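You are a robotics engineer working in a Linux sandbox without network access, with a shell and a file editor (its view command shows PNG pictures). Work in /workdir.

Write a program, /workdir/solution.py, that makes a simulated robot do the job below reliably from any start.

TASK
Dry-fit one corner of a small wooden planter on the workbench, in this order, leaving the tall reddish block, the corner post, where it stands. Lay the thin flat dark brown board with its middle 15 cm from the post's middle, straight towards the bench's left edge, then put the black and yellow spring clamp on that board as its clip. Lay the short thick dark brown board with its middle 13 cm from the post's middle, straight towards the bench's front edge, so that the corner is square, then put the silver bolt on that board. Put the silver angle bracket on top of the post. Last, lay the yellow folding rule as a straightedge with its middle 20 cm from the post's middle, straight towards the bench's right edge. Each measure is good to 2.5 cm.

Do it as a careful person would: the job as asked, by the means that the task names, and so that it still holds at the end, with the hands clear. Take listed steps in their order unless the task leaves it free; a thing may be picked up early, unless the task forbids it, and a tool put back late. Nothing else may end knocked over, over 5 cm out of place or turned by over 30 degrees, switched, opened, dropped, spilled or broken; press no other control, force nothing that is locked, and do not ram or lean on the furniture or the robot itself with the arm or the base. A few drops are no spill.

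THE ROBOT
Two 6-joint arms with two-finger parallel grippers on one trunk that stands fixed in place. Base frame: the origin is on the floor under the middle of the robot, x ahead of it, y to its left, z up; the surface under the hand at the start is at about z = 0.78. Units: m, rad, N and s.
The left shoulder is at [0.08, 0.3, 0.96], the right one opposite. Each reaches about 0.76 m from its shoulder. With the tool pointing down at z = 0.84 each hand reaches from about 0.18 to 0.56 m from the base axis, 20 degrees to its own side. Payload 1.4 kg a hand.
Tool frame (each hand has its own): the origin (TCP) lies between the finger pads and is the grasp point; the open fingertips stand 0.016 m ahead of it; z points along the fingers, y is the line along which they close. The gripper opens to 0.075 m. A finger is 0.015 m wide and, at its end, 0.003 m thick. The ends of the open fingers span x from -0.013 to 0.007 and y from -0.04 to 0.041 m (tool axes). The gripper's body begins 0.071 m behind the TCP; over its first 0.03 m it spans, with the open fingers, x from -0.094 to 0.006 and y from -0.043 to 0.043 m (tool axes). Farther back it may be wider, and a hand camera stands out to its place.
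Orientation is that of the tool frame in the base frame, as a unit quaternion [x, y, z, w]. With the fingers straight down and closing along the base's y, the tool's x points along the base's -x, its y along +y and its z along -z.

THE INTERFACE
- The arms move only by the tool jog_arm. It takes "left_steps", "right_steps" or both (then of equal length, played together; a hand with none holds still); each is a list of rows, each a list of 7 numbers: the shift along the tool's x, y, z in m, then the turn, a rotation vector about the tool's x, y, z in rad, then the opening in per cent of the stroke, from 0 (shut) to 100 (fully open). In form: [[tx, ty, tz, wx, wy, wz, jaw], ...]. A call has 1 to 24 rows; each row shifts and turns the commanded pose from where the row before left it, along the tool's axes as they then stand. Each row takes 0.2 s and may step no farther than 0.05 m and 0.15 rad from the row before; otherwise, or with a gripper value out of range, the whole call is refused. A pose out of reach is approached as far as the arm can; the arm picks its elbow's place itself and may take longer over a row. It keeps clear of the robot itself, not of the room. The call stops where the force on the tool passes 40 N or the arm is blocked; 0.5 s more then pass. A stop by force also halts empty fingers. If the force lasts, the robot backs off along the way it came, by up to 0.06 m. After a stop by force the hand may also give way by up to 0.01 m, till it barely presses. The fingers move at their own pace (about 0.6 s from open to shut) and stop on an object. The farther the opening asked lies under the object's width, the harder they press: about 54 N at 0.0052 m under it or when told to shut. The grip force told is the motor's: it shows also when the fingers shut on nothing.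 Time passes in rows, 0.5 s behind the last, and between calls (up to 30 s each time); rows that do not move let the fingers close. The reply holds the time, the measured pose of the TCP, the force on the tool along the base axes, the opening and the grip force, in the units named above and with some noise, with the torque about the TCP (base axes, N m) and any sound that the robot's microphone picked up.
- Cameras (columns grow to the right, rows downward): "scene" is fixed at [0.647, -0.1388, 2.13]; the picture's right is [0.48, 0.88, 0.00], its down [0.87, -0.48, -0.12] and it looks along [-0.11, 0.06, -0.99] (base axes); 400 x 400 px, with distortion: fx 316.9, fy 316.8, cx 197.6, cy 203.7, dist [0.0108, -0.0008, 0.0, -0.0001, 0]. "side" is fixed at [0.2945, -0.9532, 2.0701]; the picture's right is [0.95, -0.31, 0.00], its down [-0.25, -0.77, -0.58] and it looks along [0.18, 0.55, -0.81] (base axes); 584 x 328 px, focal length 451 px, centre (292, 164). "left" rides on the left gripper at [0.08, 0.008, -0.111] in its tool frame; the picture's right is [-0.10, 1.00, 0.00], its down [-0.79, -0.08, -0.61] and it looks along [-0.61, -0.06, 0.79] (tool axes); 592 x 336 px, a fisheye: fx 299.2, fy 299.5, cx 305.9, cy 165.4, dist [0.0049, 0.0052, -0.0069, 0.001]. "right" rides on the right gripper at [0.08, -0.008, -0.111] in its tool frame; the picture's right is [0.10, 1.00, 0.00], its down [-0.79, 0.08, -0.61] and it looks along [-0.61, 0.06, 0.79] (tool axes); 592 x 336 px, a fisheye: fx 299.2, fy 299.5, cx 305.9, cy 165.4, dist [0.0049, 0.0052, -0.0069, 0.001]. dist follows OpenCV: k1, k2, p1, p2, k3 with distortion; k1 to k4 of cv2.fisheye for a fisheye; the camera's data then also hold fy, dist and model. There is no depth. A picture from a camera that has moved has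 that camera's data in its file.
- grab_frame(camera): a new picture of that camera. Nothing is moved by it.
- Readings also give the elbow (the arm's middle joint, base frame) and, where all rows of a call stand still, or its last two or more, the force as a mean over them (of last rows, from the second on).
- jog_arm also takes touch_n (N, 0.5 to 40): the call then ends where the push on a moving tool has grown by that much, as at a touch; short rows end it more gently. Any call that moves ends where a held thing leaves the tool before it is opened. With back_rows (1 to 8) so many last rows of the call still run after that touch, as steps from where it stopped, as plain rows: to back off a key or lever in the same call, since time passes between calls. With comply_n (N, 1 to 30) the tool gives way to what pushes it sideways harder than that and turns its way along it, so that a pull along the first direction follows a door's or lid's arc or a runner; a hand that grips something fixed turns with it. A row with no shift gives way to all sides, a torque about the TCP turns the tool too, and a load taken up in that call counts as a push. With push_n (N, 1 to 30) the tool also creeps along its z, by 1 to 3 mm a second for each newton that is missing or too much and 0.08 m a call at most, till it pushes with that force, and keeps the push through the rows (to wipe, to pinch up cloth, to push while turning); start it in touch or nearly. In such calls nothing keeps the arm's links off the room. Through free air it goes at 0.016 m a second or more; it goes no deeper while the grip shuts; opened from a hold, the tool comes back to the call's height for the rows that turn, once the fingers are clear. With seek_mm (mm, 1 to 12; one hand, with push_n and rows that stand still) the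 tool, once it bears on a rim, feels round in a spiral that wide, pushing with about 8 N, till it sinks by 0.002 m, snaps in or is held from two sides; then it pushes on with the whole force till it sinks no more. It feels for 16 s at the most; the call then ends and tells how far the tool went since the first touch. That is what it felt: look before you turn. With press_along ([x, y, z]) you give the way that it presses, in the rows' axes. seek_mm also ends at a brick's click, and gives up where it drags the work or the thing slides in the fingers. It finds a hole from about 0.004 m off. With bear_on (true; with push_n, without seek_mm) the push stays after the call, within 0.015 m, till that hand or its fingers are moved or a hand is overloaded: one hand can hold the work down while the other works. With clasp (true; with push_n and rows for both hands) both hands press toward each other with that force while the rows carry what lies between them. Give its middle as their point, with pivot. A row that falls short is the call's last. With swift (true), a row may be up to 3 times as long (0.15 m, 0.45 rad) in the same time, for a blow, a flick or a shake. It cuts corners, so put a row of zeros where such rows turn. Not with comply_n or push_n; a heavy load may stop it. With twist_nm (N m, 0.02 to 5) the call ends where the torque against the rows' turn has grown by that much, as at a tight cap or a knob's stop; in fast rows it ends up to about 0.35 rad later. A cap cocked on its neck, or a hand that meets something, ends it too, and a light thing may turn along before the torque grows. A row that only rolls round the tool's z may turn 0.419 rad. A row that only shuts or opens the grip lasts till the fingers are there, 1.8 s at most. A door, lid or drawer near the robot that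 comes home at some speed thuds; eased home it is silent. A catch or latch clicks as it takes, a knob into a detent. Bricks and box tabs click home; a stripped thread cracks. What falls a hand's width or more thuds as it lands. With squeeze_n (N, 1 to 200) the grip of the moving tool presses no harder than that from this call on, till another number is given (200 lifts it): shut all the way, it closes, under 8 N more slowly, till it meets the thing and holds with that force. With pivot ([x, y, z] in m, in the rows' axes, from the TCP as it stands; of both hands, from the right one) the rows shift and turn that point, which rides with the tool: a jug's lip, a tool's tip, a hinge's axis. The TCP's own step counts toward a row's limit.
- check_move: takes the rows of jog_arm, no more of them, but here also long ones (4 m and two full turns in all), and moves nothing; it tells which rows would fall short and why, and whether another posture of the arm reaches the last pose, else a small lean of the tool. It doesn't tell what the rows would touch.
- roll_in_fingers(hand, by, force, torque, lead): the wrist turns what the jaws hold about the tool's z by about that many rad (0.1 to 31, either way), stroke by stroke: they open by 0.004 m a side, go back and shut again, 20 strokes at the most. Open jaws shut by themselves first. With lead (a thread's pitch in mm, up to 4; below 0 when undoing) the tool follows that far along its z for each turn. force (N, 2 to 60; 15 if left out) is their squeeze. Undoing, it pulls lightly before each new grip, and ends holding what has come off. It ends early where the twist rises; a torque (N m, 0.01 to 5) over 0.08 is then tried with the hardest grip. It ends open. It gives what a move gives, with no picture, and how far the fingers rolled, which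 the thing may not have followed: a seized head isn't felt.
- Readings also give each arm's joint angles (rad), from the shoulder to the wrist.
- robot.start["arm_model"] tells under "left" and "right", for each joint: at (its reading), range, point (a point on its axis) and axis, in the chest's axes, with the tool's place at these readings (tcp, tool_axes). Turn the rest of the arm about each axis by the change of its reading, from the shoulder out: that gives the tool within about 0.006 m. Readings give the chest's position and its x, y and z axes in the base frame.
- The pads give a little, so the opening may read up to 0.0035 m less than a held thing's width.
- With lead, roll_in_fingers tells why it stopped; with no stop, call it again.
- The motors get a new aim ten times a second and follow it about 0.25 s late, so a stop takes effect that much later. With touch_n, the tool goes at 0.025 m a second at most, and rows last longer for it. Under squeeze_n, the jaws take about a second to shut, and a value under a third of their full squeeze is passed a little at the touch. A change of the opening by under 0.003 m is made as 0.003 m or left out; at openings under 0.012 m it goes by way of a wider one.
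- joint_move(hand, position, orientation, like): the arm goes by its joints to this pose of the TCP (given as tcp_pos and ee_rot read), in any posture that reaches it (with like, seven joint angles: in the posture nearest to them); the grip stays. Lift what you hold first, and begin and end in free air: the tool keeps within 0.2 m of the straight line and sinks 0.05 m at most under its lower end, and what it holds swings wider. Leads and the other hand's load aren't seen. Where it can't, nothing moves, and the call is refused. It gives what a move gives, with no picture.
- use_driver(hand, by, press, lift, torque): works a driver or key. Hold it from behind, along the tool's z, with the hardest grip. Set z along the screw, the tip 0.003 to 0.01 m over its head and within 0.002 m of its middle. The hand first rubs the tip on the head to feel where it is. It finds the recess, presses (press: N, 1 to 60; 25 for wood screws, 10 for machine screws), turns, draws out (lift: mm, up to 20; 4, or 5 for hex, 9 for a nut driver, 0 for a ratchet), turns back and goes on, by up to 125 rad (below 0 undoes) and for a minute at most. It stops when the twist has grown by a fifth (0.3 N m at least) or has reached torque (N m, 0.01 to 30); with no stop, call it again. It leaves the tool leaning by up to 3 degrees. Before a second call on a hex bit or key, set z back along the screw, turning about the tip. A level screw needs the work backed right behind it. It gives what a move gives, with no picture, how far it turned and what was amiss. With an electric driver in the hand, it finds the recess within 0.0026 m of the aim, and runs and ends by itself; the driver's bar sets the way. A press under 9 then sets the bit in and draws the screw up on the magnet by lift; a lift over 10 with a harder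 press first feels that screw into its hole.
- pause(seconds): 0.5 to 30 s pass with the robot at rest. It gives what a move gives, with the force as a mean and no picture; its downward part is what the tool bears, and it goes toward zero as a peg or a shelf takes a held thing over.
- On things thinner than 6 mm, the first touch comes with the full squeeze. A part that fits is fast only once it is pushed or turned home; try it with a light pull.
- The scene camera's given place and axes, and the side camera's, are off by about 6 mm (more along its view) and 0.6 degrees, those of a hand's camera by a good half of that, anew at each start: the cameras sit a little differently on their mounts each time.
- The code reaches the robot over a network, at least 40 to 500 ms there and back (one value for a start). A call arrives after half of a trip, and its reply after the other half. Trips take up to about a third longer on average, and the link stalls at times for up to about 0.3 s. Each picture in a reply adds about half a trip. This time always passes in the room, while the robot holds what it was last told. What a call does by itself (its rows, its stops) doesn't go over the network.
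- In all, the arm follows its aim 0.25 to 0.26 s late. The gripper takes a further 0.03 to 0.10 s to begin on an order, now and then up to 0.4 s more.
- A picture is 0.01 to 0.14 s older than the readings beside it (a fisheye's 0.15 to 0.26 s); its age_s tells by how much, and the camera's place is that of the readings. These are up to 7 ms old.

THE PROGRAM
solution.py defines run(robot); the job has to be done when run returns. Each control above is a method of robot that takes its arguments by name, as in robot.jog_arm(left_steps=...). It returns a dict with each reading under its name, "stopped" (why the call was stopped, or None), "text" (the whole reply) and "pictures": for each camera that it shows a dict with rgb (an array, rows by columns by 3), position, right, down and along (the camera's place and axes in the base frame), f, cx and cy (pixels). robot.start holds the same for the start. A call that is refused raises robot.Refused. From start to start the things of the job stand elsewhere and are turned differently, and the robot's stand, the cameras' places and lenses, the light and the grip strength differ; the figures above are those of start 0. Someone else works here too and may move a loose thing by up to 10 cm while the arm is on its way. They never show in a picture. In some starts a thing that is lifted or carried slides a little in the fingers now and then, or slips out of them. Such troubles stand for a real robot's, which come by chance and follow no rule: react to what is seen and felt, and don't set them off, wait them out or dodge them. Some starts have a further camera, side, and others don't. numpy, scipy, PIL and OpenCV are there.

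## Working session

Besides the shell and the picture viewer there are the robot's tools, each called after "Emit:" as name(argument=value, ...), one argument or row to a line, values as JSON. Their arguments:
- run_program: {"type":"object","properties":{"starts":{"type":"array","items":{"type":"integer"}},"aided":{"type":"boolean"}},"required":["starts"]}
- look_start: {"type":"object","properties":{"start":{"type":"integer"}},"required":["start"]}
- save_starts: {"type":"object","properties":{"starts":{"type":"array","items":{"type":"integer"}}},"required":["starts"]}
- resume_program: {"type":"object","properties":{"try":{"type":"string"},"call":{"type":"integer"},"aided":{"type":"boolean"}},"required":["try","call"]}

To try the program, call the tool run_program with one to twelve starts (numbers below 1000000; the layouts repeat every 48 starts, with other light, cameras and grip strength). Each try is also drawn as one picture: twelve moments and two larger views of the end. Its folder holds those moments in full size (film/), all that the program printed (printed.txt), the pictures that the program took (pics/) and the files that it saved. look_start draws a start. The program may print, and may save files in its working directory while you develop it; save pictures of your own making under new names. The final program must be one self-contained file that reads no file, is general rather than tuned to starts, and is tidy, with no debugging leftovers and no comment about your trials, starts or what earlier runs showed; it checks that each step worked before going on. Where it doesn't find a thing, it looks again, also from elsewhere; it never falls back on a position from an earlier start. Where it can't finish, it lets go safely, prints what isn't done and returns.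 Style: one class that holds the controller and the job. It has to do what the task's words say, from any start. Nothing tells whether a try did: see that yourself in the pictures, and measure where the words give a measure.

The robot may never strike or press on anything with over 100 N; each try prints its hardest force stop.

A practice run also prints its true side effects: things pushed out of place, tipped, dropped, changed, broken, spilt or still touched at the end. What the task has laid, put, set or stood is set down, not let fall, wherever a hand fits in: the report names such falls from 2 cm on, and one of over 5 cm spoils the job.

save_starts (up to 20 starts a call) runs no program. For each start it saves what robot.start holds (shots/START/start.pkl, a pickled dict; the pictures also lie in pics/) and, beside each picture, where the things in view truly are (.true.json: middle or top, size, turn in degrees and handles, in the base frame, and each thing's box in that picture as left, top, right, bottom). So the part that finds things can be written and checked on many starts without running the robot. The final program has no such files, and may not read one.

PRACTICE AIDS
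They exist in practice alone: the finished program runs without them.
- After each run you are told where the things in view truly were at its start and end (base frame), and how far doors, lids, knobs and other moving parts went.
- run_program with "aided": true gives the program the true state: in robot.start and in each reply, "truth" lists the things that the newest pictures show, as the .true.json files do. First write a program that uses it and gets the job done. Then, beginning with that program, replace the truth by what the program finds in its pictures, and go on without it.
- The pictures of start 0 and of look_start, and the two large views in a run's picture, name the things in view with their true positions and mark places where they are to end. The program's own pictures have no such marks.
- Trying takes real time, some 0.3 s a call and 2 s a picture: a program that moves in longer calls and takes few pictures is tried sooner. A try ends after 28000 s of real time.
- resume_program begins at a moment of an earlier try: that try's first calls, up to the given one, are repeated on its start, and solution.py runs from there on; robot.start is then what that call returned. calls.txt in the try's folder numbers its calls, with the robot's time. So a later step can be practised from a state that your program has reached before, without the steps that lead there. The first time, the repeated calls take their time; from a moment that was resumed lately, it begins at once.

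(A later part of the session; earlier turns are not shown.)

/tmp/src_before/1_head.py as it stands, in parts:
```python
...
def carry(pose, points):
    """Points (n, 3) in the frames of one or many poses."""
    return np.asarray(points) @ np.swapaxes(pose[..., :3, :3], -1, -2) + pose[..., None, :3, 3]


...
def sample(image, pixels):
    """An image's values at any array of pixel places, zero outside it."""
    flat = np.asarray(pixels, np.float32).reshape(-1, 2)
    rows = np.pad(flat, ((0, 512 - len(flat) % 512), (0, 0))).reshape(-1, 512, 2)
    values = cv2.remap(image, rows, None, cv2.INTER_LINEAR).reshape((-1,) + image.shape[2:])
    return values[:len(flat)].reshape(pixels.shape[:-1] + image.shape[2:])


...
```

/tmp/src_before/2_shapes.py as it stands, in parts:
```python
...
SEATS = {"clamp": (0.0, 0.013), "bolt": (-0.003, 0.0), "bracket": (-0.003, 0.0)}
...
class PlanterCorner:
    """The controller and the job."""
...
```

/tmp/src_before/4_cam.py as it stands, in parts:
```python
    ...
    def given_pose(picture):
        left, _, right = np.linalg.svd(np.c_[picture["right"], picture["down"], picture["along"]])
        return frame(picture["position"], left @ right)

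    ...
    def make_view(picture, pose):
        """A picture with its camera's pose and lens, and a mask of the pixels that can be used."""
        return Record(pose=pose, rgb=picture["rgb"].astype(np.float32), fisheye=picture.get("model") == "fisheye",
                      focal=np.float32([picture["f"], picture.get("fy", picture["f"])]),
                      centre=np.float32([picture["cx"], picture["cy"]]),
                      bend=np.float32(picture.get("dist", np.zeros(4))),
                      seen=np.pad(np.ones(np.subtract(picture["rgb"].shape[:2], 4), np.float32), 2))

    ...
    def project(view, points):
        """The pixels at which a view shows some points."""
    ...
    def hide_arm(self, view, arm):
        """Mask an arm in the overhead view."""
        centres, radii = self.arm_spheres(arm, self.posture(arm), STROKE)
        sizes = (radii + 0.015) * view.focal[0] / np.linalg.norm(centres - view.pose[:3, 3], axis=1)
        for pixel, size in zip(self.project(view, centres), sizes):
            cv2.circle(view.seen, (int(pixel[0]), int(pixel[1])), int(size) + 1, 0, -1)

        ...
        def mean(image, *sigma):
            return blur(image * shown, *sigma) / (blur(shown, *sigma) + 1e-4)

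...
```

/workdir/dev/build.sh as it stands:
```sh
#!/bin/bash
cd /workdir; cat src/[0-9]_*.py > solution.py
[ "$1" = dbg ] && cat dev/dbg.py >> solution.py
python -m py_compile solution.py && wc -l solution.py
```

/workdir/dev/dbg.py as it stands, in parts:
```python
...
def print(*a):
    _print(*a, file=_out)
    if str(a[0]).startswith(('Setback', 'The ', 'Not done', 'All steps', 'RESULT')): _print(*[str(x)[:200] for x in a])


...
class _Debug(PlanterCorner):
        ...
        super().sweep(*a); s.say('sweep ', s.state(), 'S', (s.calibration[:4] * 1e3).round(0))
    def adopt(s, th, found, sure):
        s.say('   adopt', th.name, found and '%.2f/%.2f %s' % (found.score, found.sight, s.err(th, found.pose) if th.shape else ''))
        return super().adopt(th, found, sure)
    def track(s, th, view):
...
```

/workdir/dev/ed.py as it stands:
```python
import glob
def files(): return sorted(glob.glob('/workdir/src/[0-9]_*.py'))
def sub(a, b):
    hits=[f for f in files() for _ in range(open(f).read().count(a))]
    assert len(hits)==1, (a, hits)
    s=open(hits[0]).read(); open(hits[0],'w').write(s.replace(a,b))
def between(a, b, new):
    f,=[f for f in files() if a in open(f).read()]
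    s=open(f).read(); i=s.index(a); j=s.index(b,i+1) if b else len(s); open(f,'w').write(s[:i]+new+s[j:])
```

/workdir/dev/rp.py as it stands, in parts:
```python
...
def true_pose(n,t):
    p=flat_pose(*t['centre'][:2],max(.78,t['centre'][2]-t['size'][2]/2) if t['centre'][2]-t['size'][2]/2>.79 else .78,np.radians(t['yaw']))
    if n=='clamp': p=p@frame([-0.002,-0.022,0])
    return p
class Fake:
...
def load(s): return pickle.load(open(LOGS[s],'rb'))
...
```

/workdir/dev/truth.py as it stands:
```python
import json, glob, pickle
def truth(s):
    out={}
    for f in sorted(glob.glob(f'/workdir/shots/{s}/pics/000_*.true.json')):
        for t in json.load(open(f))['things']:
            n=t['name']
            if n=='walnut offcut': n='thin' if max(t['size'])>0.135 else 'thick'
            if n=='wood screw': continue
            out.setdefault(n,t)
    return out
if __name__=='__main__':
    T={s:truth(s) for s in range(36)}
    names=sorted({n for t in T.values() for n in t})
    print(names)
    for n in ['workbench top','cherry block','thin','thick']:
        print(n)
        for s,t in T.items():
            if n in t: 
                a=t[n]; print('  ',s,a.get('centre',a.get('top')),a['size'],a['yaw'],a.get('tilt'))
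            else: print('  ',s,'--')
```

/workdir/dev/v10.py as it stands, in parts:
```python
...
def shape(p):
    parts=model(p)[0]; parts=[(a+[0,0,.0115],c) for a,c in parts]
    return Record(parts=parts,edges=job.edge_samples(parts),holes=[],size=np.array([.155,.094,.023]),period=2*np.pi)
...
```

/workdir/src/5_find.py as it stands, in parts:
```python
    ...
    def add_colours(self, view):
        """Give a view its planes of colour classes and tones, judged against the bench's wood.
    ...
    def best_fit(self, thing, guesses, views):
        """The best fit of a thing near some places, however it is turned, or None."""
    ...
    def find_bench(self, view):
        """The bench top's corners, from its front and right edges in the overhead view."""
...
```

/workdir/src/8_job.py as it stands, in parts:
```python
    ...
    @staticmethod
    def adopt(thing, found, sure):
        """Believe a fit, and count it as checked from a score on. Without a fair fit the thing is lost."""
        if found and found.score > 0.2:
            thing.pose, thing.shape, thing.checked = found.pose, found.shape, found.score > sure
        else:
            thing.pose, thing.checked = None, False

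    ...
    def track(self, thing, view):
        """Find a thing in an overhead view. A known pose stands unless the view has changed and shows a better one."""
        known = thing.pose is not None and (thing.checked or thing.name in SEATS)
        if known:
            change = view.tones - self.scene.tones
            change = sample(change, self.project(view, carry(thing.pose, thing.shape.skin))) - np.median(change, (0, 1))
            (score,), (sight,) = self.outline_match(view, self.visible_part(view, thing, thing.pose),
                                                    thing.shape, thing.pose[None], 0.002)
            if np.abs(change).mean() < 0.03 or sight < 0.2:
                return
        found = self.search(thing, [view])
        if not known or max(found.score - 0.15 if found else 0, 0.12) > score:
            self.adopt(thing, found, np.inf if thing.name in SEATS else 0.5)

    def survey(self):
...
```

View /workdir/view/m.png

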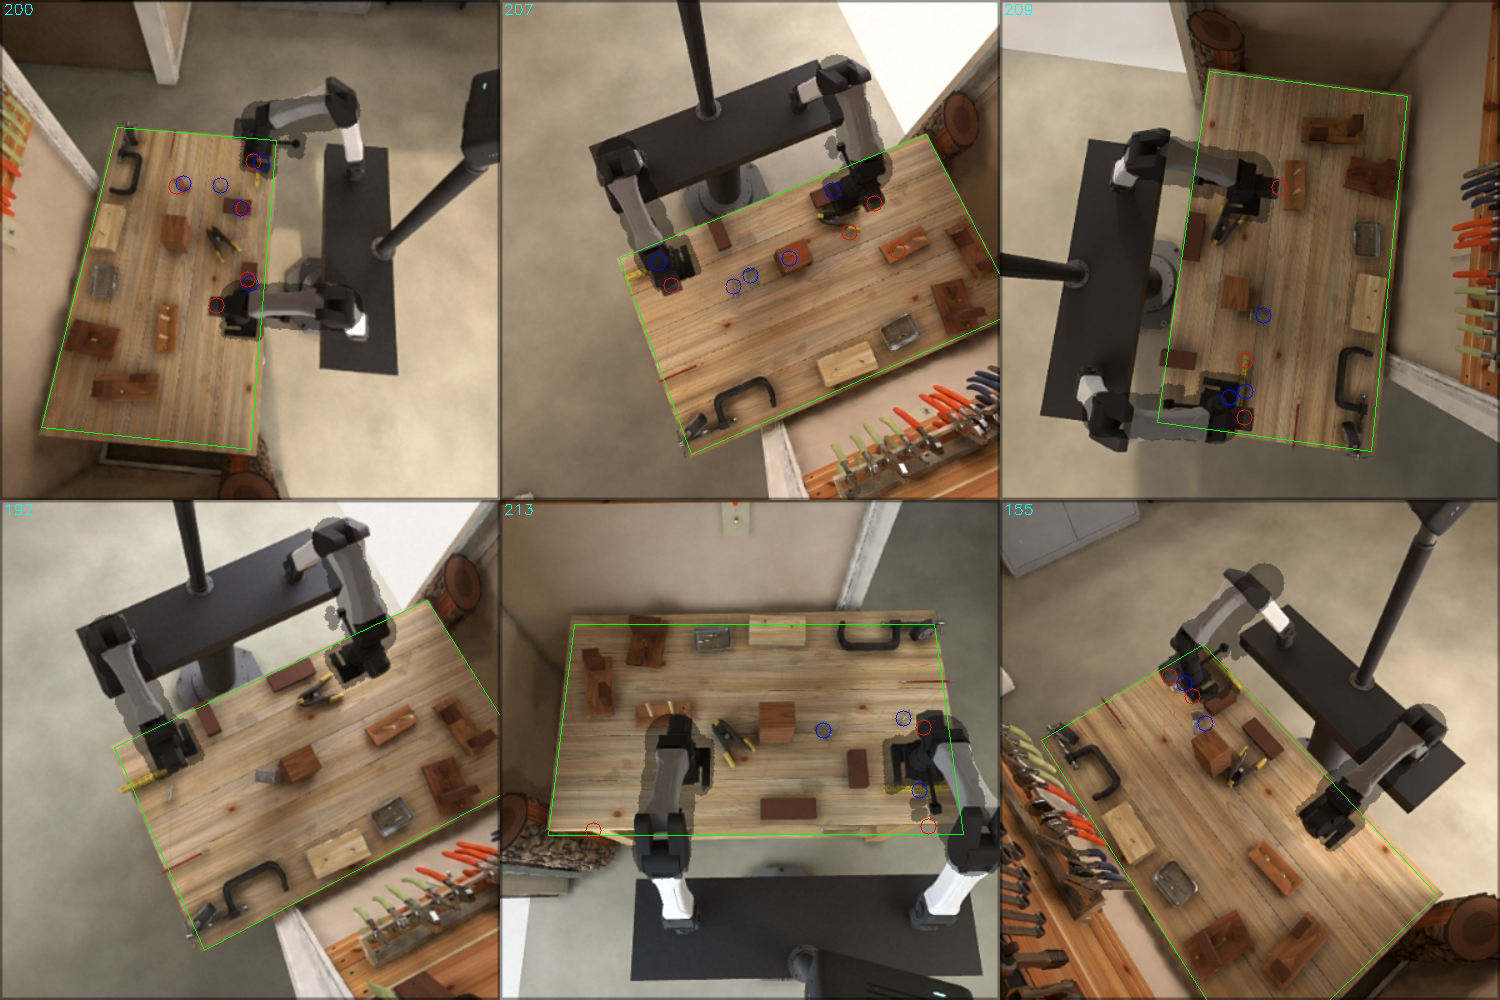

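```bash
cd /workdir; cat src/7_plan.py; grep -n "on_bench\|self.bench" src/*.py
```

```text
    # ------------------------------------------------------------------ planning

    def strain(self, arm, tools):
        """Postures for tool poses and their cost, infinite where they are out of reach."""
        postures, reach = self.solve(arm, tools)
        cost = 0.02 / np.maximum(reach, 1e-3) + 0.8 * (postures[..., 4] - np.pi / 2) ** 2 + 0.1 * postures[..., 5] ** 2
        return postures, np.where(reach > 0.004, cost, np.inf)

    @staticmethod
    def crowding(gaps):
        return np.where(gaps > 0.004, (0.016 / np.maximum(gaps, 0.004)) ** 2, np.inf)

    def pose_cost(self, arm, tools, openings, bodies):
        """The cost of tool poses, from the arm's strain and from how close it comes to things."""
        postures, cost = self.strain(arm, tools)
        near = np.isfinite(cost)
        if near.any():
            points, radii = self.arm_spheres(arm, postures[near], openings[near])
            above = (points[..., 2] - radii)[:, radii > 0].min(1) - BENCH_Z
            cost[near] += self.crowding(np.minimum(self.clearance(points, bodies + [self.trunk], radii), above))
        return cost

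    def station_cost(self, arm, tools, exits, openings, bodies):
        """The cost of working at tool poses, and for each the best of its shifts to a pose in free air."""
        cost, leaving = self.pose_cost(arm, tools, openings, bodies), np.full(exits.shape[:2], np.inf)
        near = np.isfinite(cost)
        for k in range(exits.shape[1]):
            leaving[near, k] = 0.2 * k + np.max([
                self.pose_cost(arm, shifted(tools[near], share * exits[near, k]), openings[near], bodies)
                for share in (0.5, 1)], 0)
        return np.maximum(cost, leaving.min(1)), exits[np.arange(len(exits)), leaving.argmin(1)]

    def surroundings(self, thing, ignored=()):
        """What a hand at a thing has to keep off. It may come close to the top of the thing's base."""
        base = self.things.get(STEPS[thing.name])
        if base is None or base.pose is None or base.name in ignored:
            return self.bodies(thing.name, *ignored)
        low, high = base.shape.boxes[0]
        return self.bodies(thing.name, base.name, *ignored) + [self.crate(base.pose, low, high - [0, 0, 0.012])]

    def target(self, name):
        """The pose on the bench that the job gives to a board or the rule."""
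        ahead, left = STEPS[name]
        return flat_pose(*(self.things["post"].pose[:2, 3] + [ahead, left]), BENCH_Z, np.arctan2(left, ahead))

    def lane(self, thing, bodies):
        """Poses from a plank's target back towards the robot, with the cost of pushing it home from each."""
        poses = shifted(self.target(thing.name), np.outer(np.arange(26), [-0.01, 0, 0]))
        skins = carry(poses, thing.shape.skin)
        gaps = np.minimum(self.clearance(skins, [body for body in bodies if body.name in self.things]),
                          self.clearance(skins, self.clutter) + 0.025)
        lane = Record(poses=poses, lying=self.crowding(gaps), pushing=np.full(len(poses), np.inf))
        if STEPS[thing.name][1]:
            lane.arm = self.arms["left" if STEPS[thing.name][1] > 0 else "right"]
            for tilt in PUSH_TILTS:
                axes = tool_axes(0, tilt)
                corner = [-thing.shape.size[1] / 2, 0, 0.003 + (FINGER_FRONT - FINGER[0, 1]) * np.sin(tilt)]
                lane.tools = frame(poses[:, :3, 3] + corner - axes @ [FINGER[0, 1], 0, FINGER[0, 0]], axes)
                if self.solve(lane.arm, lane.tools[0])[1] > 0.012:
                    break
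            cost = self.pose_cost(lane.arm, lane.tools, np.full(len(poses), STROKE), bodies)
            lane.pushing[:-2] = np.maximum.accumulate(cost + lane.lying)[2:]
        return lane

    def goals(self, thing, bodies):
        """The poses in which a thing may be set down for its step, and their costs."""
        base = self.things.get(STEPS[thing.name])
        if base is None:
            lane = self.lane(thing, bodies)
            costs = np.r_[lane.lying[:2] + [0, 1.5], np.inf, lane.pushing[3:] + 3 + 0.1 * np.arange(3, len(lane.poses))]
            return Record(poses=lane.poses, costs=costs)
        places = [(0, 0, 0)]
        if base.name == "post":
            places = [*block((-0.012, 0, 0.012), (-0.012, 0, 0.012), (0,)),
                      *block((-0.012,), (-0.012, 0.012), (0.14, 0.28))]
        x, y, tip = np.repeat(places, 36, 0).T
        yaw = np.tile(np.radians(np.arange(0, 360, 10)), len(places))
        seats = flat_pose(0, 0, 0, yaw + yaw_of(base.pose)) @ frame([*np.negative(SEATS[thing.name]), 0])
        poses = frame(base.pose[:3, 3] + np.c_[x, y, 0 * x], turn([0, -1, 0], tip)) @ seats
        poses[:, 2, 3] += base.pose[2, 3] + base.shape.size[2] - carry(poses, thing.shape.skin)[..., 2].min(1)
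        askew = np.abs({"clamp": np.cos(yaw), "bolt": np.sin(yaw), "bracket": 0 * yaw}[thing.name])
        gaps = self.clearance(carry(poses, thing.shape.skin), [body for body in bodies if body.pose is not base.pose])
        costs = np.where(askew < 0.8, 4 * askew ** 2 + 80 * np.hypot(x, y) + 20 * tip, np.inf)
        return Record(poses=poses, costs=costs + self.crowding(gaps))

    def free_spots(self, thing):
        """Poses on the bench where a thing is out of the way of all that is still to do."""
        x, y, yaw = block(np.arange(0.31, 0.62, 0.04), np.arange(-0.44, 0.49, 0.04),
                          np.arange(0, thing.shape.period, np.pi / 6)).T
        poses = flat_pose(x, y, BENCH_Z, yaw)
        skins = carry(poses, thing.shape.skin[::3])
        taken = self.bodies(thing.name)
        for name, step in STEPS.items():
            if name not in self.done and not isinstance(step, str) and not name == thing.name == self.next_step():
                half = np.abs(self.target(name)[:2, :2]) @ self.things[name].shape.size[:2] / 2
                middle = frame(self.target(name)[:3, 3])
                taken.append(self.crate(middle, (*-half, 0), (*half, 0.1)))
                if step[1] and name == self.next_step() and middle[0, 3] > 0.55:
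                    taken += [self.crate(middle, (0.5 - middle[0, 3], -half[1], 0), (*half, 0.1)),
                              self.crate(middle, (0.3 - middle[0, 3], -0.04, 0), (0, 0.04, 0.1))]
        gaps = self.clearance(skins, taken)
        free = (gaps > 0.018) & self.on_bench(skins, -0.01).all(1) & self.on_bench(poses[:, :3, 3], 0.06)
        costs = (0.04 / np.maximum(gaps, 0.018)) ** 2 + 4 * np.linalg.norm(poses[:, :2, 3] - thing.pose[:2, 3], axis=1)
        return Record(poses=poses[free], costs=costs[free])

    def best_setting(self, arm, grasps, costs, goals, bodies):
        """The cheapest pair of a grasp and a goal that an arm can serve, or None."""
        usable, open_goals = np.flatnonzero(np.isfinite(costs)), np.flatnonzero(np.isfinite(goals.costs))
        usable = usable[np.argsort(costs[usable])[:600 if len(open_goals) < 100 else 200]]
        open_goals = open_goals[np.argsort(goals.costs[open_goals])[:500]]
        if not len(usable) or not len(open_goals):
            return None
        goal, grasp = (index.ravel() for index in np.meshgrid(open_goals, usable))
        tools, known = goals.poses[goal] @ grasps.holds[grasp], goals.costs[goal] + costs[grasp]
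        least, best = known + self.strain(arm, tools)[1], None
        for batch in np.array_split(np.argsort(least)[:6000], 15):
            if not len(batch) or least[batch[0]] >= (best.cost - 0.3 if best else np.inf):
                break
            exits = grasps.exits[grasp[batch]] @ np.swapaxes(goals.poses[goal[batch], :3, :3], 1, 2)
            cost, exits = self.station_cost(arm, tools[batch], exits, grasps.openings[grasp[batch]], bodies)
            k = (cost + known[batch]).argmin()
            if cost[k] + known[batch[k]] < (best.cost if best else np.inf):
                best = Record(arm=arm, cost=cost[k] + known[batch[k]], grasp=grasp[batch[k]],
                              goal=goals.poses[goal[batch[k]]], exit=exits[k])
        return best

    def plan_transfer(self, thing, goals, bodies):
        """The cheapest way to take a thing and set it down at one of some goals, or None."""
        grasps, plans = thing.shape.grasps, []
        swung = carry(thing.pose @ grasps.poses @ inverse(grasps.holds), thing.shape.skin[::3])
        gap = self.clearance(carry(thing.pose, thing.shape.skin)[None], bodies)[0]
        knocking = 20 * (self.clearance(swung, bodies) < min(gap, 0.005) - 0.001)
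        for arm in self.arms.values():
            costs, exits = self.station_cost(arm, thing.pose @ grasps.poses, grasps.exits @ thing.pose[:3, :3].T,
                                             grasps.openings, bodies)
            plan = self.best_setting(arm, grasps, costs + grasps.costs + knocking, goals, bodies)
            if plan:
                plan.thing, plan.goals, plan.entry = thing, goals, exits[plan.grasp]
                plans.append(plan)
        return min(plans, key=lambda plan: plan.cost, default=None)

    def onward_costs(self, thing, spots, goals, bodies):
        """Roughly what it would cost to take a thing on from each of some spots to its goals."""
        grasps, onward = thing.shape.grasps, np.full(len(spots.poses), np.inf)
        plain = np.flatnonzero(np.abs(grasps.poses - grasps.holds).max((1, 2)) < 1e-6)
        plain, open_goals = plain[np.argsort(grasps.costs[plain])[:200]], np.argsort(goals.costs)[:500]
        for arm in self.arms.values():
            tools = goals.poses[open_goals, None] @ grasps.holds[plain]
            costs = self.strain(arm, tools)[1] + goals.costs[open_goals, None]
            tools = tools[costs.argmin(0), np.arange(len(plain))]
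            costs = costs.min(0) + grasps.costs[plain] + self.pose_cost(arm, tools, grasps.openings[plain], bodies)
            best = np.argsort(costs)[:24]
            taking = self.strain(arm, spots.poses[:, None] @ grasps.poses[plain[best]])[1]
            onward = np.minimum(onward, (taking + costs[best]).min(1))
        return onward

    def plan_stopover(self, thing, goals, bodies):
        """A move to a free spot from which a thing can be taken on to its goals, or None."""
        spots = self.free_spots(thing)
        spots.costs += self.onward_costs(thing, spots, goals, bodies)
        return self.plan_transfer(thing, spots, bodies)

    def plan_clearing(self, thing):
        """A move that takes a thing out of the way, or None."""
        spots, bodies = self.free_spots(thing), self.surroundings(thing)
        spots.costs += 20 * (np.linalg.norm(spots.poses[:, :2, 3] - thing.pose[:2, 3], axis=1) < 0.06)
        base = self.things.get(STEPS[thing.name])
        if base and base.name in STEPS:
            now, base.pose = base.pose, self.target(base.name)
            spots.costs += 0.5 * np.minimum(self.onward_costs(thing, spots, self.goals(thing, []), []), 20)
            base.pose = now
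        return self.plan_transfer(thing, spots, bodies)

    def plan_step(self, thing):
        """The next move for a thing's step: straight there, by a stopover, or first clearing the way."""
        others = [other for other in self.bodies(thing.name) if other.name in STEPS]
        movable = [other for other in others if other.name not in self.done]
        riders = [other for other in others if STEPS[other.name] == thing.name and other.pose[2, 3] > BENCH_Z]
        if riders:
            return self.plan_clearing(riders[0])
        best, best_cost = None, np.inf
        for blockers in (group for count in range(3) for group in combinations(movable, count)):
            bodies = self.surroundings(thing, [other.name for other in blockers])
            for planner, detour in ((self.plan_transfer, 0), (self.plan_stopover, 5)):
                extra = detour + 8 * len(blockers)
                if best_cost > extra + 8:
                    plan = planner(thing, self.goals(thing, bodies), bodies)
                    cost = plan.cost + extra if plan else np.inf
                    if cost < best_cost and blockers:
                        plan = next(filter(None, map(self.plan_clearing, blockers)), None)
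                    if plan and cost < best_cost:
                        best, best_cost = plan, cost
        return best

src/2_shapes.py:90:        self.bench = self.map = self.scene = None
src/2_shapes.py:245:    def on_bench(self, points, margin):
src/2_shapes.py:246:        low, high = self.bench
src/4_cam.py:126:        shown = (sample(bare, pixels) > 0.99) & self.on_bench(cells, 0.008)
src/4_cam.py:153:        seen = self.grain(*self.bench_texture(view, window), 1.6)[::2, ::2]
src/4_cam.py:177:            grey, shown = self.bench_texture(moved, window)
src/4_cam.py:183:            slope = self.bench_slope(moved.pose, self.cells[window][inner])
src/4_cam.py:198:        rows, columns = np.nonzero(self.bench_texture(view, np.s_[::4, ::4])[1])
src/4_cam.py:223:        slope, known = self.bench_slope(view.pose, middle)[0] @ self.camera_slope(arm), 0.004 ** 2
src/5_find.py:8:        pixels = self.project(view, spots[self.on_bench(spots, 0.02)])
src/5_find.py:175:        return self.on_bench(points, -0.005) & (points[..., 0] < self.bench[0][0] + 0.49) & (points[..., 1] < 0.5)
src/5_find.py:189:        self.bench = middle - BENCH_SIZE / 2, middle + BENCH_SIZE / 2
src/5_find.py:202:        marked = (sample(marked, self.project(view, self.cells)) > 0.4) & self.on_bench(self.cells, 0.03)
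src/6_path.py:9:        beside = max(self.bench[1][1], 0.65) if self.bench else 0.65
src/7_plan.py:102:        free = (gaps > 0.018) & self.on_bench(skins, -0.01).all(1) & self.on_bench(poses[:, :3, 3], 0.06)
src/8_job.py:39:        if self.bench is None:
src/8_job.py:45:        grey, shown = self.bench_texture(view, np.s_[:, :])
src/8_job.py:68:        self.bench = tuple(corner - error[:2] for corner in self.bench)
```

```bash
cd /workdir; cat > dev/s5.py <<'EOF'
# scores of plank models on the wrong things
from rp import *
from truth import truth
K={'post':'cherry block','thin board':'thin','thick board':'thick'}
job=None; R={}
for s in map(int,sys.argv[1:]):
    st=pickle.load(open(f'/workdir/shots/{s}/start.pkl','rb'))
    if job is None: job=PlanterCorner(Fake(st))
    job.robot.start=job.reply=st; job.clutter=[]
    for t in job.things.values(): t.pose=None; t.checked=False
    v=job.make_view(st['pictures']['scene'],job.given_pose(st['pictures']['scene']))
    for a in job.arms.values(): job.hide_arm(v,a)
    job.find_bench(v); job.add_colours(v); T=truth(s)
    for m in K:
        if K[m] not in T: continue
        tp=true_pose(m,T[K[m]])
        if sample(v.seen,job.project(v,carry(tp,job.things[m].shape.skin))).mean()<.95: continue
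        for n in K:
            f=job.best_fit(job.things[n],[tp],[v]); R.setdefault((n,m),[]).append(f.score if f else 0)
for k,r in R.items(): print('%s on %s'%k,len(r),np.percentile(r,[0,10,50,90,100]).round(2))
EOF
OMP_NUM_THREADS=1 timeout 570 python dev/s5.py $(ls shots | grep -E '^[0-9]+$' | sort -n)
```

```text
post on post 76 [0.41 0.51 0.64 0.71 0.77]
thin board on post 76 [0.16 0.25 0.29 0.34 0.36]
thick board on post 76 [0.18 0.32 0.41 0.47 0.65]
post on thin board 50 [0.13 0.16 0.25 0.35 0.55]
thin board on thin board 50 [0.51 0.58 0.7  0.75 0.77]
thick board on thin board 50 [0.44 0.49 0.59 0.66 0.68]
post on thick board 67 [0.14 0.2  0.29 0.39 0.55]
thin board on thick board 67 [0.24 0.27 0.33 0.41 0.49]
thick board on thick board 67 [0.54 0.59 0.67 0.73 0.77]
```

```bash
cd /workdir; PYTHONPATH=dev python - <<'EOF'
from ed import *
sub('''    def adopt(thing, found, sure):
        """Believe a fit, and count it as checked from a score on. Without a fair fit the thing is lost."""
        if found and found.score > 0.2:''','''    def adopt(thing, found, sure, fair=0.2):
        """Believe a fit, and count it as checked from a score on. Without a fair fit the thing is lost."""
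        if found and found.score > fair:''')
sub('''            self.adopt(thing, found, np.inf if thing.name in SEATS else 0.5)
''','''            small = thing.name in SEATS
            self.adopt(thing, found, np.inf if small else 0.5, 0.2 if small or thing.touched else 0.4)
''')
EOF
sed -i 's/def adopt(s, th, found, sure):/def adopt(s, th, found, *a):/; s/return super().adopt(th, found, sure)/return super().adopt(th, found, *a)/' dev/dbg.py; dev/build.sh dbg
```

```text
1748 solution.py
```

Emit:
run_program(
  starts=[192,148,152,212,214],
  aided=true,
)

```text
start 192: the program ran to its end; ended at 476 s after 211 calls; force stops 0; side effects: none; picture: runs/022_start192/film.png
truly, at the start (base frame, m): walnut offcut middle [0.35, 0.152, 0.79], turned -90.0 degrees; workbench top top [0.66, 0.11, 0.78], turned -90.0 degrees; spring clamp middle [0.471, 0.199, 0.792], turned -90.0 degrees; walnut offcut middle [0.368, -0.168, 0.8], turned 0.0 degrees; bolt middle [0.54, -0.382, 0.789], turned 147.0 degrees; angle bracket middle [0.62, -0.084, 0.81], turned -123.0 degrees; cherry block middle [0.643, 0.021, 0.845], turned -90.0 degrees; folding rule middle [0.464, -0.403, 0.797], turned -90.0 degrees; wood screw middle [0.656, 0.303, 0.809], turned -48.0 degrees; peg holder middle [0.65, 0.371, 0.826], turned -85.0 degrees; left bench drawer middle [0.525, 0.372, 0.645], slid to 0.0 (shut 0.0, open 0.36); wood screw middle [0.644, 0.439, 0.809], turned -85.0 degrees; right bench drawer middle [0.525, -0.153, 0.645], slid to 0.0 (shut 0.0, open 0.36); pencil middle [0.751, -0.43, 0.784], turned -90.0 degrees; wood screw middle [0.679, 0.587, 0.809], turned -47.0 degrees
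truly, at the end (base frame, m): walnut offcut middle [0.639, 0.175, 0.79], turned -90.0 degrees; workbench top top [0.66, 0.11, 0.78], turned -90.0 degrees; spring clamp middle [0.644, 0.181, 0.813], turned -10.0 degrees; walnut offcut middle [0.512, 0.022, 0.8], turned 1.0 degrees; bolt middle [0.501, 0.02, 0.829], turned -171.0 degrees; angle bracket middle [0.627, 0.005, 0.94], turned -149.0 degrees; cherry block middle [0.643, 0.021, 0.845], turned -90.0 degrees; folding rule middle [0.64, -0.182, 0.797], turned 90.0 degrees
truly, parts that move: left bench drawer slides from 0 (shut) to 360 (open) mm: 0 at the start, 0 to 0 on the way, 0 at the end; right bench drawer slides from 0 (shut) to 360 (open) mm: 0 at the start, 0 to 0 on the way, 0 at the end; clamp screw turns from 0 (shut) to 360 (open) degrees: -0 at the start, -0 to -0 on the way, -0 at the end; clamp pad slides from -18 (shut) to 120 (open) mm: -0 at the start, -0 to -0 on the way, -0 at the end
Setback (stop at call 168)
Setback: stopped in row 4 (right hand): the held thing left the tool; the commanded pose is now the measured one
All steps are done and measured.
RESULT post 0 | thin  -4,4,0d,h20 clamp 5,6,z23 thick -1,1,1d,h40 bolt -11,-2,z29 brack -16,-16,z95 rule -3,-3,0d,h34

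start 148: the program ran to its end; ended at 497 s after 220 calls; force stops 0; side effects: none; picture: runs/022_start148/film.png
truly, at the start (base frame, m): walnut offcut middle [0.394, 0.315, 0.79], turned -90.0 degrees; workbench top top [0.71, 0.16, 0.78], turned -90.0 degrees; spring clamp middle [0.544, 0.236, 0.792], turned 137.0 degrees; walnut offcut middle [0.402, -0.02, 0.8], turned 0.0 degrees; bolt middle [0.636, -0.267, 0.789], turned -5.0 degrees; angle bracket middle [0.565, -0.076, 0.81], turned 34.0 degrees; cherry block middle [0.598, 0.048, 0.845], turned -90.0 degrees; folding rule middle [0.549, -0.336, 0.797], turned -90.0 degrees; left bench drawer middle [0.575, 0.422, 0.645], slid to 0.0 (shut 0.0, open 0.36); wood screw middle [0.706, 0.44, 0.809], turned -48.0 degrees; right bench drawer middle [0.575, -0.103, 0.645], slid to 0.0 (shut 0.0, open 0.36); peg holder middle [0.7, 0.508, 0.826], turned -85.0 degrees; wood screw middle [0.694, 0.576, 0.809], turned -85.0 degrees; pencil middle [0.801, -0.38, 0.784], turned -90.0 degrees
truly, at the end (base frame, m): walnut offcut middle [0.595, 0.2, 0.79], turned -91.0 degrees; workbench top top [0.71, 0.16, 0.78], turned -90.0 degrees; spring clamp middle [0.592, 0.189, 0.812], turned 179.0 degrees; walnut offcut middle [0.468, 0.047, 0.8], turned -1.0 degrees; bolt middle [0.467, 0.045, 0.829], turned -2.0 degrees; angle bracket middle [0.605, 0.055, 0.94], turned 34.0 degrees; cherry block middle [0.598, 0.048, 0.845], turned -90.0 degrees; folding rule middle [0.597, -0.152, 0.797], turned 90.0 degrees
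truly, parts that move: left bench drawer slides from 0 (shut) to 360 (open) mm: 0 at the start, 0 to 0 on the way, 0 at the end; right bench drawer slides from 0 (shut) to 360 (open) mm: 0 at the start, 0 to 0 on the way, 0 at the end; clamp pad slides from -18 (shut) to 120 (open) mm: -0 at the start, -0 to -0 on the way, -0 at the end; clamp screw turns from 0 (shut) to 360 (open) degrees: -0 at the start, -0 to -0 on the way, -0 at the end
All steps are done and measured.
RESULT post 0 | thin  -3,2,-1d,h20 clamp -3,-11,z22 thick 0,-1,-1d,h40 bolt -1,-2,z29 brack 7,7,z95 rule -1,0,0d,h34

start 152: the program ran to its end; ended at 529 s after 218 calls; force stops 0; side effects: none; picture: runs/022_start152/film.png
truly, at the start (base frame, m): walnut offcut middle [0.43, 0.155, 0.79], turned -90.0 degrees; workbench top top [0.71, 0.11, 0.78], turned -90.0 degrees; spring clamp middle [0.57, 0.013, 0.792], turned -48.0 degrees; walnut offcut middle [0.499, -0.149, 0.8], turned 0.0 degrees; bolt middle [0.59, -0.245, 0.789], turned -48.0 degrees; angle bracket middle [0.743, -0.242, 0.81], turned -43.0 degrees; cherry block middle [0.709, 0.006, 0.845], turned -90.0 degrees; folding rule middle [0.431, -0.373, 0.797], turned -90.0 degrees; left bench drawer middle [0.575, 0.372, 0.645], slid to 0.0 (shut 0.0, open 0.36); wood screw middle [0.706, 0.274, 0.809], turned -48.0 degrees; peg holder middle [0.7, 0.342, 0.826], turned -85.0 degrees; wood screw middle [0.694, 0.41, 0.809], turned -85.0 degrees; right bench drawer middle [0.575, -0.153, 0.645], slid to 0.0 (shut 0.0, open 0.36); wood screw middle [0.729, 0.558, 0.809], turned -47.0 degrees; pencil middle [0.801, -0.43, 0.784], turned -90.0 degrees
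truly, at the end (base frame, m): walnut offcut middle [0.71, 0.155, 0.79], turned -91.0 degrees; workbench top top [0.71, 0.11, 0.78], turned -90.0 degrees; spring clamp middle [0.714, 0.171, 0.812], turned 5.0 degrees; walnut offcut middle [0.579, 0.007, 0.8], turned -1.0 degrees; bolt middle [0.583, 0.009, 0.829], turned 7.0 degrees; angle bracket middle [0.694, -0.009, 0.94], turned -58.0 degrees; cherry block middle [0.709, 0.006, 0.845], turned -90.0 degrees; folding rule middle [0.699, -0.192, 0.797], turned 90.0 degrees
truly, parts that move: left bench drawer slides from 0 (shut) to 360 (open) mm: 0 at the start, 0 to 0 on the way, 0 at the end; right bench drawer slides from 0 (shut) to 360 (open) mm: 0 at the start, 0 to 0 on the way, 0 at the end; clamp pad slides from -18 (shut) to 120 (open) mm: -0 at the start, -0 to -0 on the way, -0 at the end; clamp screw turns from 0 (shut) to 360 (open) degrees: -0 at the start, -0 to -0 on the way, -0 at the end
All steps are done and measured.
RESULT post 0 | thin  1,-1,-1d,h20 clamp 4,16,z22 thick 0,1,-1d,h40 bolt 4,2,z29 brack -15,-15,z95 rule -10,2,0d,h34

start 212: the program ran to its end; ended at 708 s after 273 calls; force stops 0; side effects: none; picture: runs/022_start212/film.png
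truly, at the start (base frame, m): walnut offcut middle [0.388, 0.135, 0.79], turned -90.0 degrees; workbench top top [0.66, 0.16, 0.78], turned -90.0 degrees; spring clamp middle [0.572, 0.123, 0.792], turned -112.0 degrees; walnut offcut middle [0.353, -0.177, 0.8], turned 0.0 degrees; bolt middle [0.455, -0.158, 0.789], turned 104.0 degrees; angle bracket middle [0.538, -0.191, 0.81], turned -126.0 degrees; cherry block middle [0.516, -0.028, 0.845], turned -90.0 degrees; folding rule middle [0.378, -0.355, 0.797], turned -90.0 degrees; wood screw middle [0.656, 0.339, 0.809], turned -48.0 degrees; peg holder middle [0.65, 0.407, 0.826], turned -85.0 degrees; left bench drawer middle [0.525, 0.422, 0.645], slid to 0.0 (shut 0.0, open 0.36); wood screw middle [0.644, 0.475, 0.809], turned -85.0 degrees; right bench drawer middle [0.525, -0.103, 0.645], slid to 0.0 (shut 0.0, open 0.36); pencil middle [0.751, -0.38, 0.784], turned -90.0 degrees; wood screw middle [0.679, 0.623, 0.809], turned -47.0 degrees
truly, at the end (base frame, m): walnut offcut middle [0.514, 0.125, 0.79], turned -90.0 degrees; workbench top top [0.66, 0.16, 0.78], turned -90.0 degrees; spring clamp middle [0.515, 0.134, 0.812], turned 0.0 degrees; walnut offcut middle [0.381, -0.031, 0.8], turned -180.0 degrees; bolt middle [0.377, -0.031, 0.829], turned 178.0 degrees; angle bracket middle [0.694, -0.042, 0.782], turned 118.0 degrees; cherry block middle [0.516, -0.028, 0.845], turned -90.0 degrees; folding rule middle [0.378, -0.355, 0.797], turned -90.0 degrees
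truly, parts that move: left bench drawer slides from 0 (shut) to 360 (open) mm: 0 at the start, 0 to 0 on the way, 0 at the end; right bench drawer slides from 0 (shut) to 360 (open) mm: 0 at the start, 0 to 0 on the way, 0 at the end; clamp pad slides from -18 (shut) to 120 (open) mm: -0 at the start, -0 to -0 on the way, -0 at the end; clamp screw turns from 0 (shut) to 360 (open) degrees: -0 at the start, -0 to -0 on the way, -0 at the end
Setback: the thin board doesn't slide
Setback (stop at call 184)
Setback: stopped in row 6 (right hand): the held thing left the tool; the commanded pose is now the measured one
Setback: no way was found to move the bracket
Setback: no way was found to move the bracket
Setback: no way was found to move the bracket
Setback: no way was found to move the bracket
Setback: no way was found to move the bracket
Setback: no way was found to move the bracket
Setback: no way was found to move the bracket
Setback: no way was found to move the bracket
Setback: no way was found to move the bracket
Setback: no way was found to move the bracket
Setback: no way was found to move the bracket
Not done: bracket, rule.
RESULT post 0 | thin  -2,3,0d,h20 clamp 1,9,z22 thick -5,-3,0d,h40 bolt -4,0,z29 brack 178,-14,z-63 rule -138,-127,0d,h34

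start 214: the program ran to its end; ended at 420 s after 200 calls; force stops 0; side effects: none; picture: runs/022_start214/film.png
truly, at the start (base frame, m): walnut offcut middle [0.402, 0.16, 0.79], turned -90.0 degrees; workbench top top [0.61, 0.11, 0.78], turned -90.0 degrees; spring clamp middle [0.545, 0.196, 0.792], turned -3.0 degrees; walnut offcut middle [0.302, -0.09, 0.8], turned 0.0 degrees; bolt middle [0.553, -0.212, 0.789], turned -81.0 degrees; angle bracket middle [0.471, -0.143, 0.81], turned 170.0 degrees; cherry block middle [0.533, 0.055, 0.845], turned -90.0 degrees; folding rule middle [0.268, -0.407, 0.797], turned -90.0 degrees; wood screw middle [0.606, 0.322, 0.809], turned -48.0 degrees; peg holder middle [0.6, 0.39, 0.826], turned -85.0 degrees; wood screw middle [0.594, 0.458, 0.809], turned -85.0 degrees; pencil middle [0.701, -0.43, 0.784], turned -90.0 degrees; wood screw middle [0.629, 0.606, 0.809], turned -47.0 degrees; clamp holder middle [0.7, 0.595, 0.825], turned -84.0 degrees
truly, at the end (base frame, m): walnut offcut middle [0.53, 0.208, 0.79], turned -89.0 degrees; workbench top top [0.61, 0.11, 0.78], turned -90.0 degrees; spring clamp middle [0.528, 0.216, 0.812], turned 2.0 degrees; walnut offcut middle [0.401, 0.049, 0.8], turned -178.0 degrees; bolt middle [0.407, 0.046, 0.829], turned 2.0 degrees; angle bracket middle [0.531, 0.057, 0.94], turned -140.0 degrees; cherry block middle [0.533, 0.055, 0.845], turned -90.0 degrees; folding rule middle [0.537, -0.145, 0.797], turned -89.0 degrees
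truly, parts that move: left bench drawer slides from 0 (shut) to 360 (open) mm: 0 at the start, 0 to 0 on the way, 0 at the end; right bench drawer slides from 0 (shut) to 360 (open) mm: 0 at the start, 0 to 0 on the way, 0 at the end; clamp screw turns from 0 (shut) to 360 (open) degrees: -0 at the start, -0 to -0 on the way, -0 at the end; clamp pad slides from -18 (shut) to 120 (open) mm: -0 at the start, -0 to -0 on the way, -0 at the end
All steps are done and measured.
RESULT post 0 | thin  -3,3,1d,h20 clamp -2,8,z22 thick -2,-6,2d,h40 bolt 6,-3,z29 brack -2,2,z95 rule 4,0,1d,h34
```

```bash
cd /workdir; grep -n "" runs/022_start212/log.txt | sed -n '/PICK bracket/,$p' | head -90
```

```text
170:[175 439s] PICK bracket right w40 open74 tilt42 slant0 cost2.5 at [ 0.559 -0.178  0.815] entry [0.    0.    0.035]
171:[178 451s]    look right reg [-0.7  3.1  0.4] h107
172:[178 451s]    fit bracket 0.74/0.57 was (-1 -0 1d) now (-3 -3 1d)
173:[178 451s]    reconciled (-2 -1 1d) tool [0. 0. 0.]
174:[179 454s]       glide [-0.1 -1.6 -3.6] F [-4.  1.  0.] w74.5
175:[180 455s]       glide [-0.5 -0.   1.6] F [ 1. -1. -4.] w74.5
176:[181 458s]       feel  [0.2 0.1 2.3] F [-1. -1.  1.] w74.5
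177:[182 460s]       fingers 0 -> 39.2 N 50.6 F [-2.  0.  2.]
178:[183 462s]       glide [-2.5 -0.9 -1.6] F [-1. -1. -4.] w39.2
179:[183 462s] PUT bracket [ 0.52  -0.038  0.91 ] yaw-149 exit [0.    0.    0.035]
180:Setback (stop at call 184)
181:   [184] STOP stopped in row 6 (right hand): the held thing left the tool; the commanded pose is now the measured one
182:Setback: stopped in row 6 (right hand): the held thing left the tool; the commanded pose is now the measured one
183:[187 469s]       fingers 74 -> 74.1 N 0.1 F [-0.  0.  1.]
184:[188 471s]       glide [-0.5  1.5  0.7] F [ 1. -0. -3.] w74.1
185:[191 476s]    adopt bracket 0.49/1.00 (-8 14 -175d z28)
186:[191 476s] survey thin *(0 -2 1d) post*(6 -9 1d) thick*(0 -2 -1d) rule*(0 2 0d) clamp*(3 1 2d) brack(-8 14 -175d z28) bolt*(-0 -0 -1d)
187:[194 490s]    look right reg [-1.7  2.8  1.1] h142
188:[194 490s]    inspect bracket 1 0.85/1.00 (-1 -0 -179d z28)
189:[194 490s]    adopt bracket 0.85/1.00 (-1 -0 -179d z28)
190:Setback: no way was found to move the bracket
191:[198 501s] survey thin *(0 -2 1d) post*(6 -9 1d) thick*(0 -2 -1d) rule*(0 2 0d) clamp*(3 1 2d) brack(-1 -0 -179d z28 S4) bolt*(-0 -0 -1d)
192:[201 509s]    look right reg [-1.   2.3  0.9] h132
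193:[201 509s]    inspect bracket 1 0.75/1.00 (-3 -1 -174d z28 S4)
194:[201 509s]    adopt bracket 0.75/1.00 (-3 -1 -174d z28 S4)
195:Setback: no way was found to move the bracket
196:[205 520s] survey thin *(0 -2 1d) post*(6 -9 1d) thick*(0 -2 -1d) rule*(0 2 0d) clamp*(3 1 2d) brack(-3 -1 -174d z28 S4) bolt*(-0 -0 -1d)
197:[208 528s]    look right reg [-0.4  0.6  0.8] h133
198:[208 528s]    inspect bracket 1 0.76/1.00 (-2 -1 -173d z28 S4)
199:[208 528s]    adopt bracket 0.76/1.00 (-2 -1 -173d z28 S4)
200:Setback: no way was found to move the bracket
201:[212 538s] survey thin *(0 -2 1d) post*(6 -9 1d) thick*(0 -2 -1d) rule*(0 2 0d) clamp*(3 1 2d) brack(-2 -1 -173d z28 S4) bolt*(-0 -0 -1d)
202:[215 547s]    look right reg [-0.4  1.5 -0.2] h133
203:[215 547s]    inspect bracket 1 0.76/1.00 (-2 -0 -173d z28 S4)
204:[215 547s]    adopt bracket 0.76/1.00 (-2 -0 -173d z28 S4)
205:Setback: no way was found to move the bracket
206:[219 557s] survey thin *(0 -2 1d) post*(6 -9 1d) thick*(0 -2 -1d) rule*(0 2 0d) clamp*(3 1 2d) brack(-2 -0 -173d z28 S4) bolt*(-0 -0 -1d)
207:[222 566s]    look right reg [-0.2  0.4  0.5] h135
208:[222 566s]    inspect bracket 1 0.77/1.00 (-2 -1 -174d z28 S4)
209:[222 566s]    adopt bracket 0.77/1.00 (-2 -1 -174d z28 S4)
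210:Setback: no way was found to move the bracket
211:[226 576s] survey thin *(0 -2 1d) post*(6 -9 1d) thick*(0 -2 -1d) rule*(0 2 0d) clamp*(3 1 2d) brack(-2 -1 -174d z28 S4) bolt*(-0 -0 -1d)
212:[229 584s]    look right reg [-1.   2.   0.3] h133
213:[229 584s]    inspect bracket 1 0.74/1.00 (-2 0 -173d z28 S4)
214:[229 584s]    adopt bracket 0.74/1.00 (-2 0 -173d z28 S4)
215:Setback: no way was found to move the bracket
216:[233 595s] survey thin *(0 -2 1d) post*(6 -9 1d) thick*(0 -2 -1d) rule*(0 2 0d) clamp*(3 1 2d) brack(-2 0 -173d z28 S4) bolt*(-0 -0 -1d)
217:[236 604s]    look right reg [-0.8  0.4  1.2] h132
218:[236 604s]    inspect bracket 1 0.76/1.00 (-1 0 -174d z28 S4)
219:[236 604s]    adopt bracket 0.76/1.00 (-1 0 -174d z28 S4)
220:Setback: no way was found to move the bracket
221:[240 614s] survey thin *(0 -2 1d) post*(6 -9 1d) thick*(0 -2 -1d) rule*(0 2 0d) clamp*(3 1 2d) brack(-1 0 -174d z28 S4) bolt*(-0 -0 -1d)
222:[243 622s]    look right reg [-0.7  0.8 -0.1] h133
223:[243 622s]    inspect bracket 1 0.69/1.00 (-2 0 -173d z28 S4)
224:[243 622s]    adopt bracket 0.69/1.00 (-2 0 -173d z28 S4)
225:Setback: no way was found to move the bracket
226:[247 633s] survey thin *(0 -2 1d) post*(6 -9 1d) thick*(0 -2 -1d) rule*(0 2 0d) clamp*(3 1 2d) brack(-2 0 -173d z28 S4) bolt*(-0 -0 -1d)
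227:[250 642s]    look right reg [ 0.2 -0.3 -0.3] h131
228:[250 642s]    inspect bracket 1 0.75/1.00 (-2 -0 -173d z28 S4)
229:[250 642s]    adopt bracket 0.75/1.00 (-2 -0 -173d z28 S4)
230:Setback: no way was found to move the bracket
231:[254 652s] survey thin *(0 -2 1d) post*(6 -9 1d) thick*(0 -2 -1d) rule*(0 2 0d) clamp*(3 1 2d) brack(-2 -0 -173d z28 S4) bolt*(-0 -0 -1d)
232:[257 660s]    look right reg [-0.1  0.2 -0.3] h131
233:[257 660s]    inspect bracket 1 0.72/1.00 (-2 -0 -173d z28 S4)
234:[257 660s]    adopt bracket 0.72/1.00 (-2 -0 -173d z28 S4)
235:Setback: no way was found to move the bracket
236:[261 671s] survey thin *(0 -2 1d) post*(6 -9 1d) thick*(0 -2 -1d) rule*(0 2 0d) clamp*(3 1 2d) brack(-2 -0 -173d z28 S4) bolt*(-0 -0 -1d)
237:[264 679s]    look right reg [-0.9  0.1  0.9] h132
238:[264 679s]    inspect bracket 1 0.70/1.00 (-2 1 -172d z28 S4)
239:[264 679s]    adopt bracket 0.70/1.00 (-2 1 -172d z28 S4)
240:Setback: no way was found to move the bracket
241:[268 690s] survey thin *(0 -2 1d) post*(6 -9 1d) thick*(0 -2 -1d) rule*(0 2 0d) clamp*(3 1 2d) brack(-2 1 -172d z28 S4) bolt*(-0 -0 -1d)
242:[271 699s]    look right reg [-0.3 -0.7  0.5] h132
243:[271 699s]    inspect bracket 1 0.75/1.00 (-2 0 -173d z28 S4)
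244:[271 699s]    adopt bracket 0.75/1.00 (-2 0 -173d z28 S4)
245:Not done: bracket, rule.
246:RESULT post 0 | thin  -2,3,0d,h20 clamp 1,9,z22 thick -5,-3,0d,h40 bolt -4,0,z29 brack 178,-14,z-63 rule -138,-127,0d,h34
```

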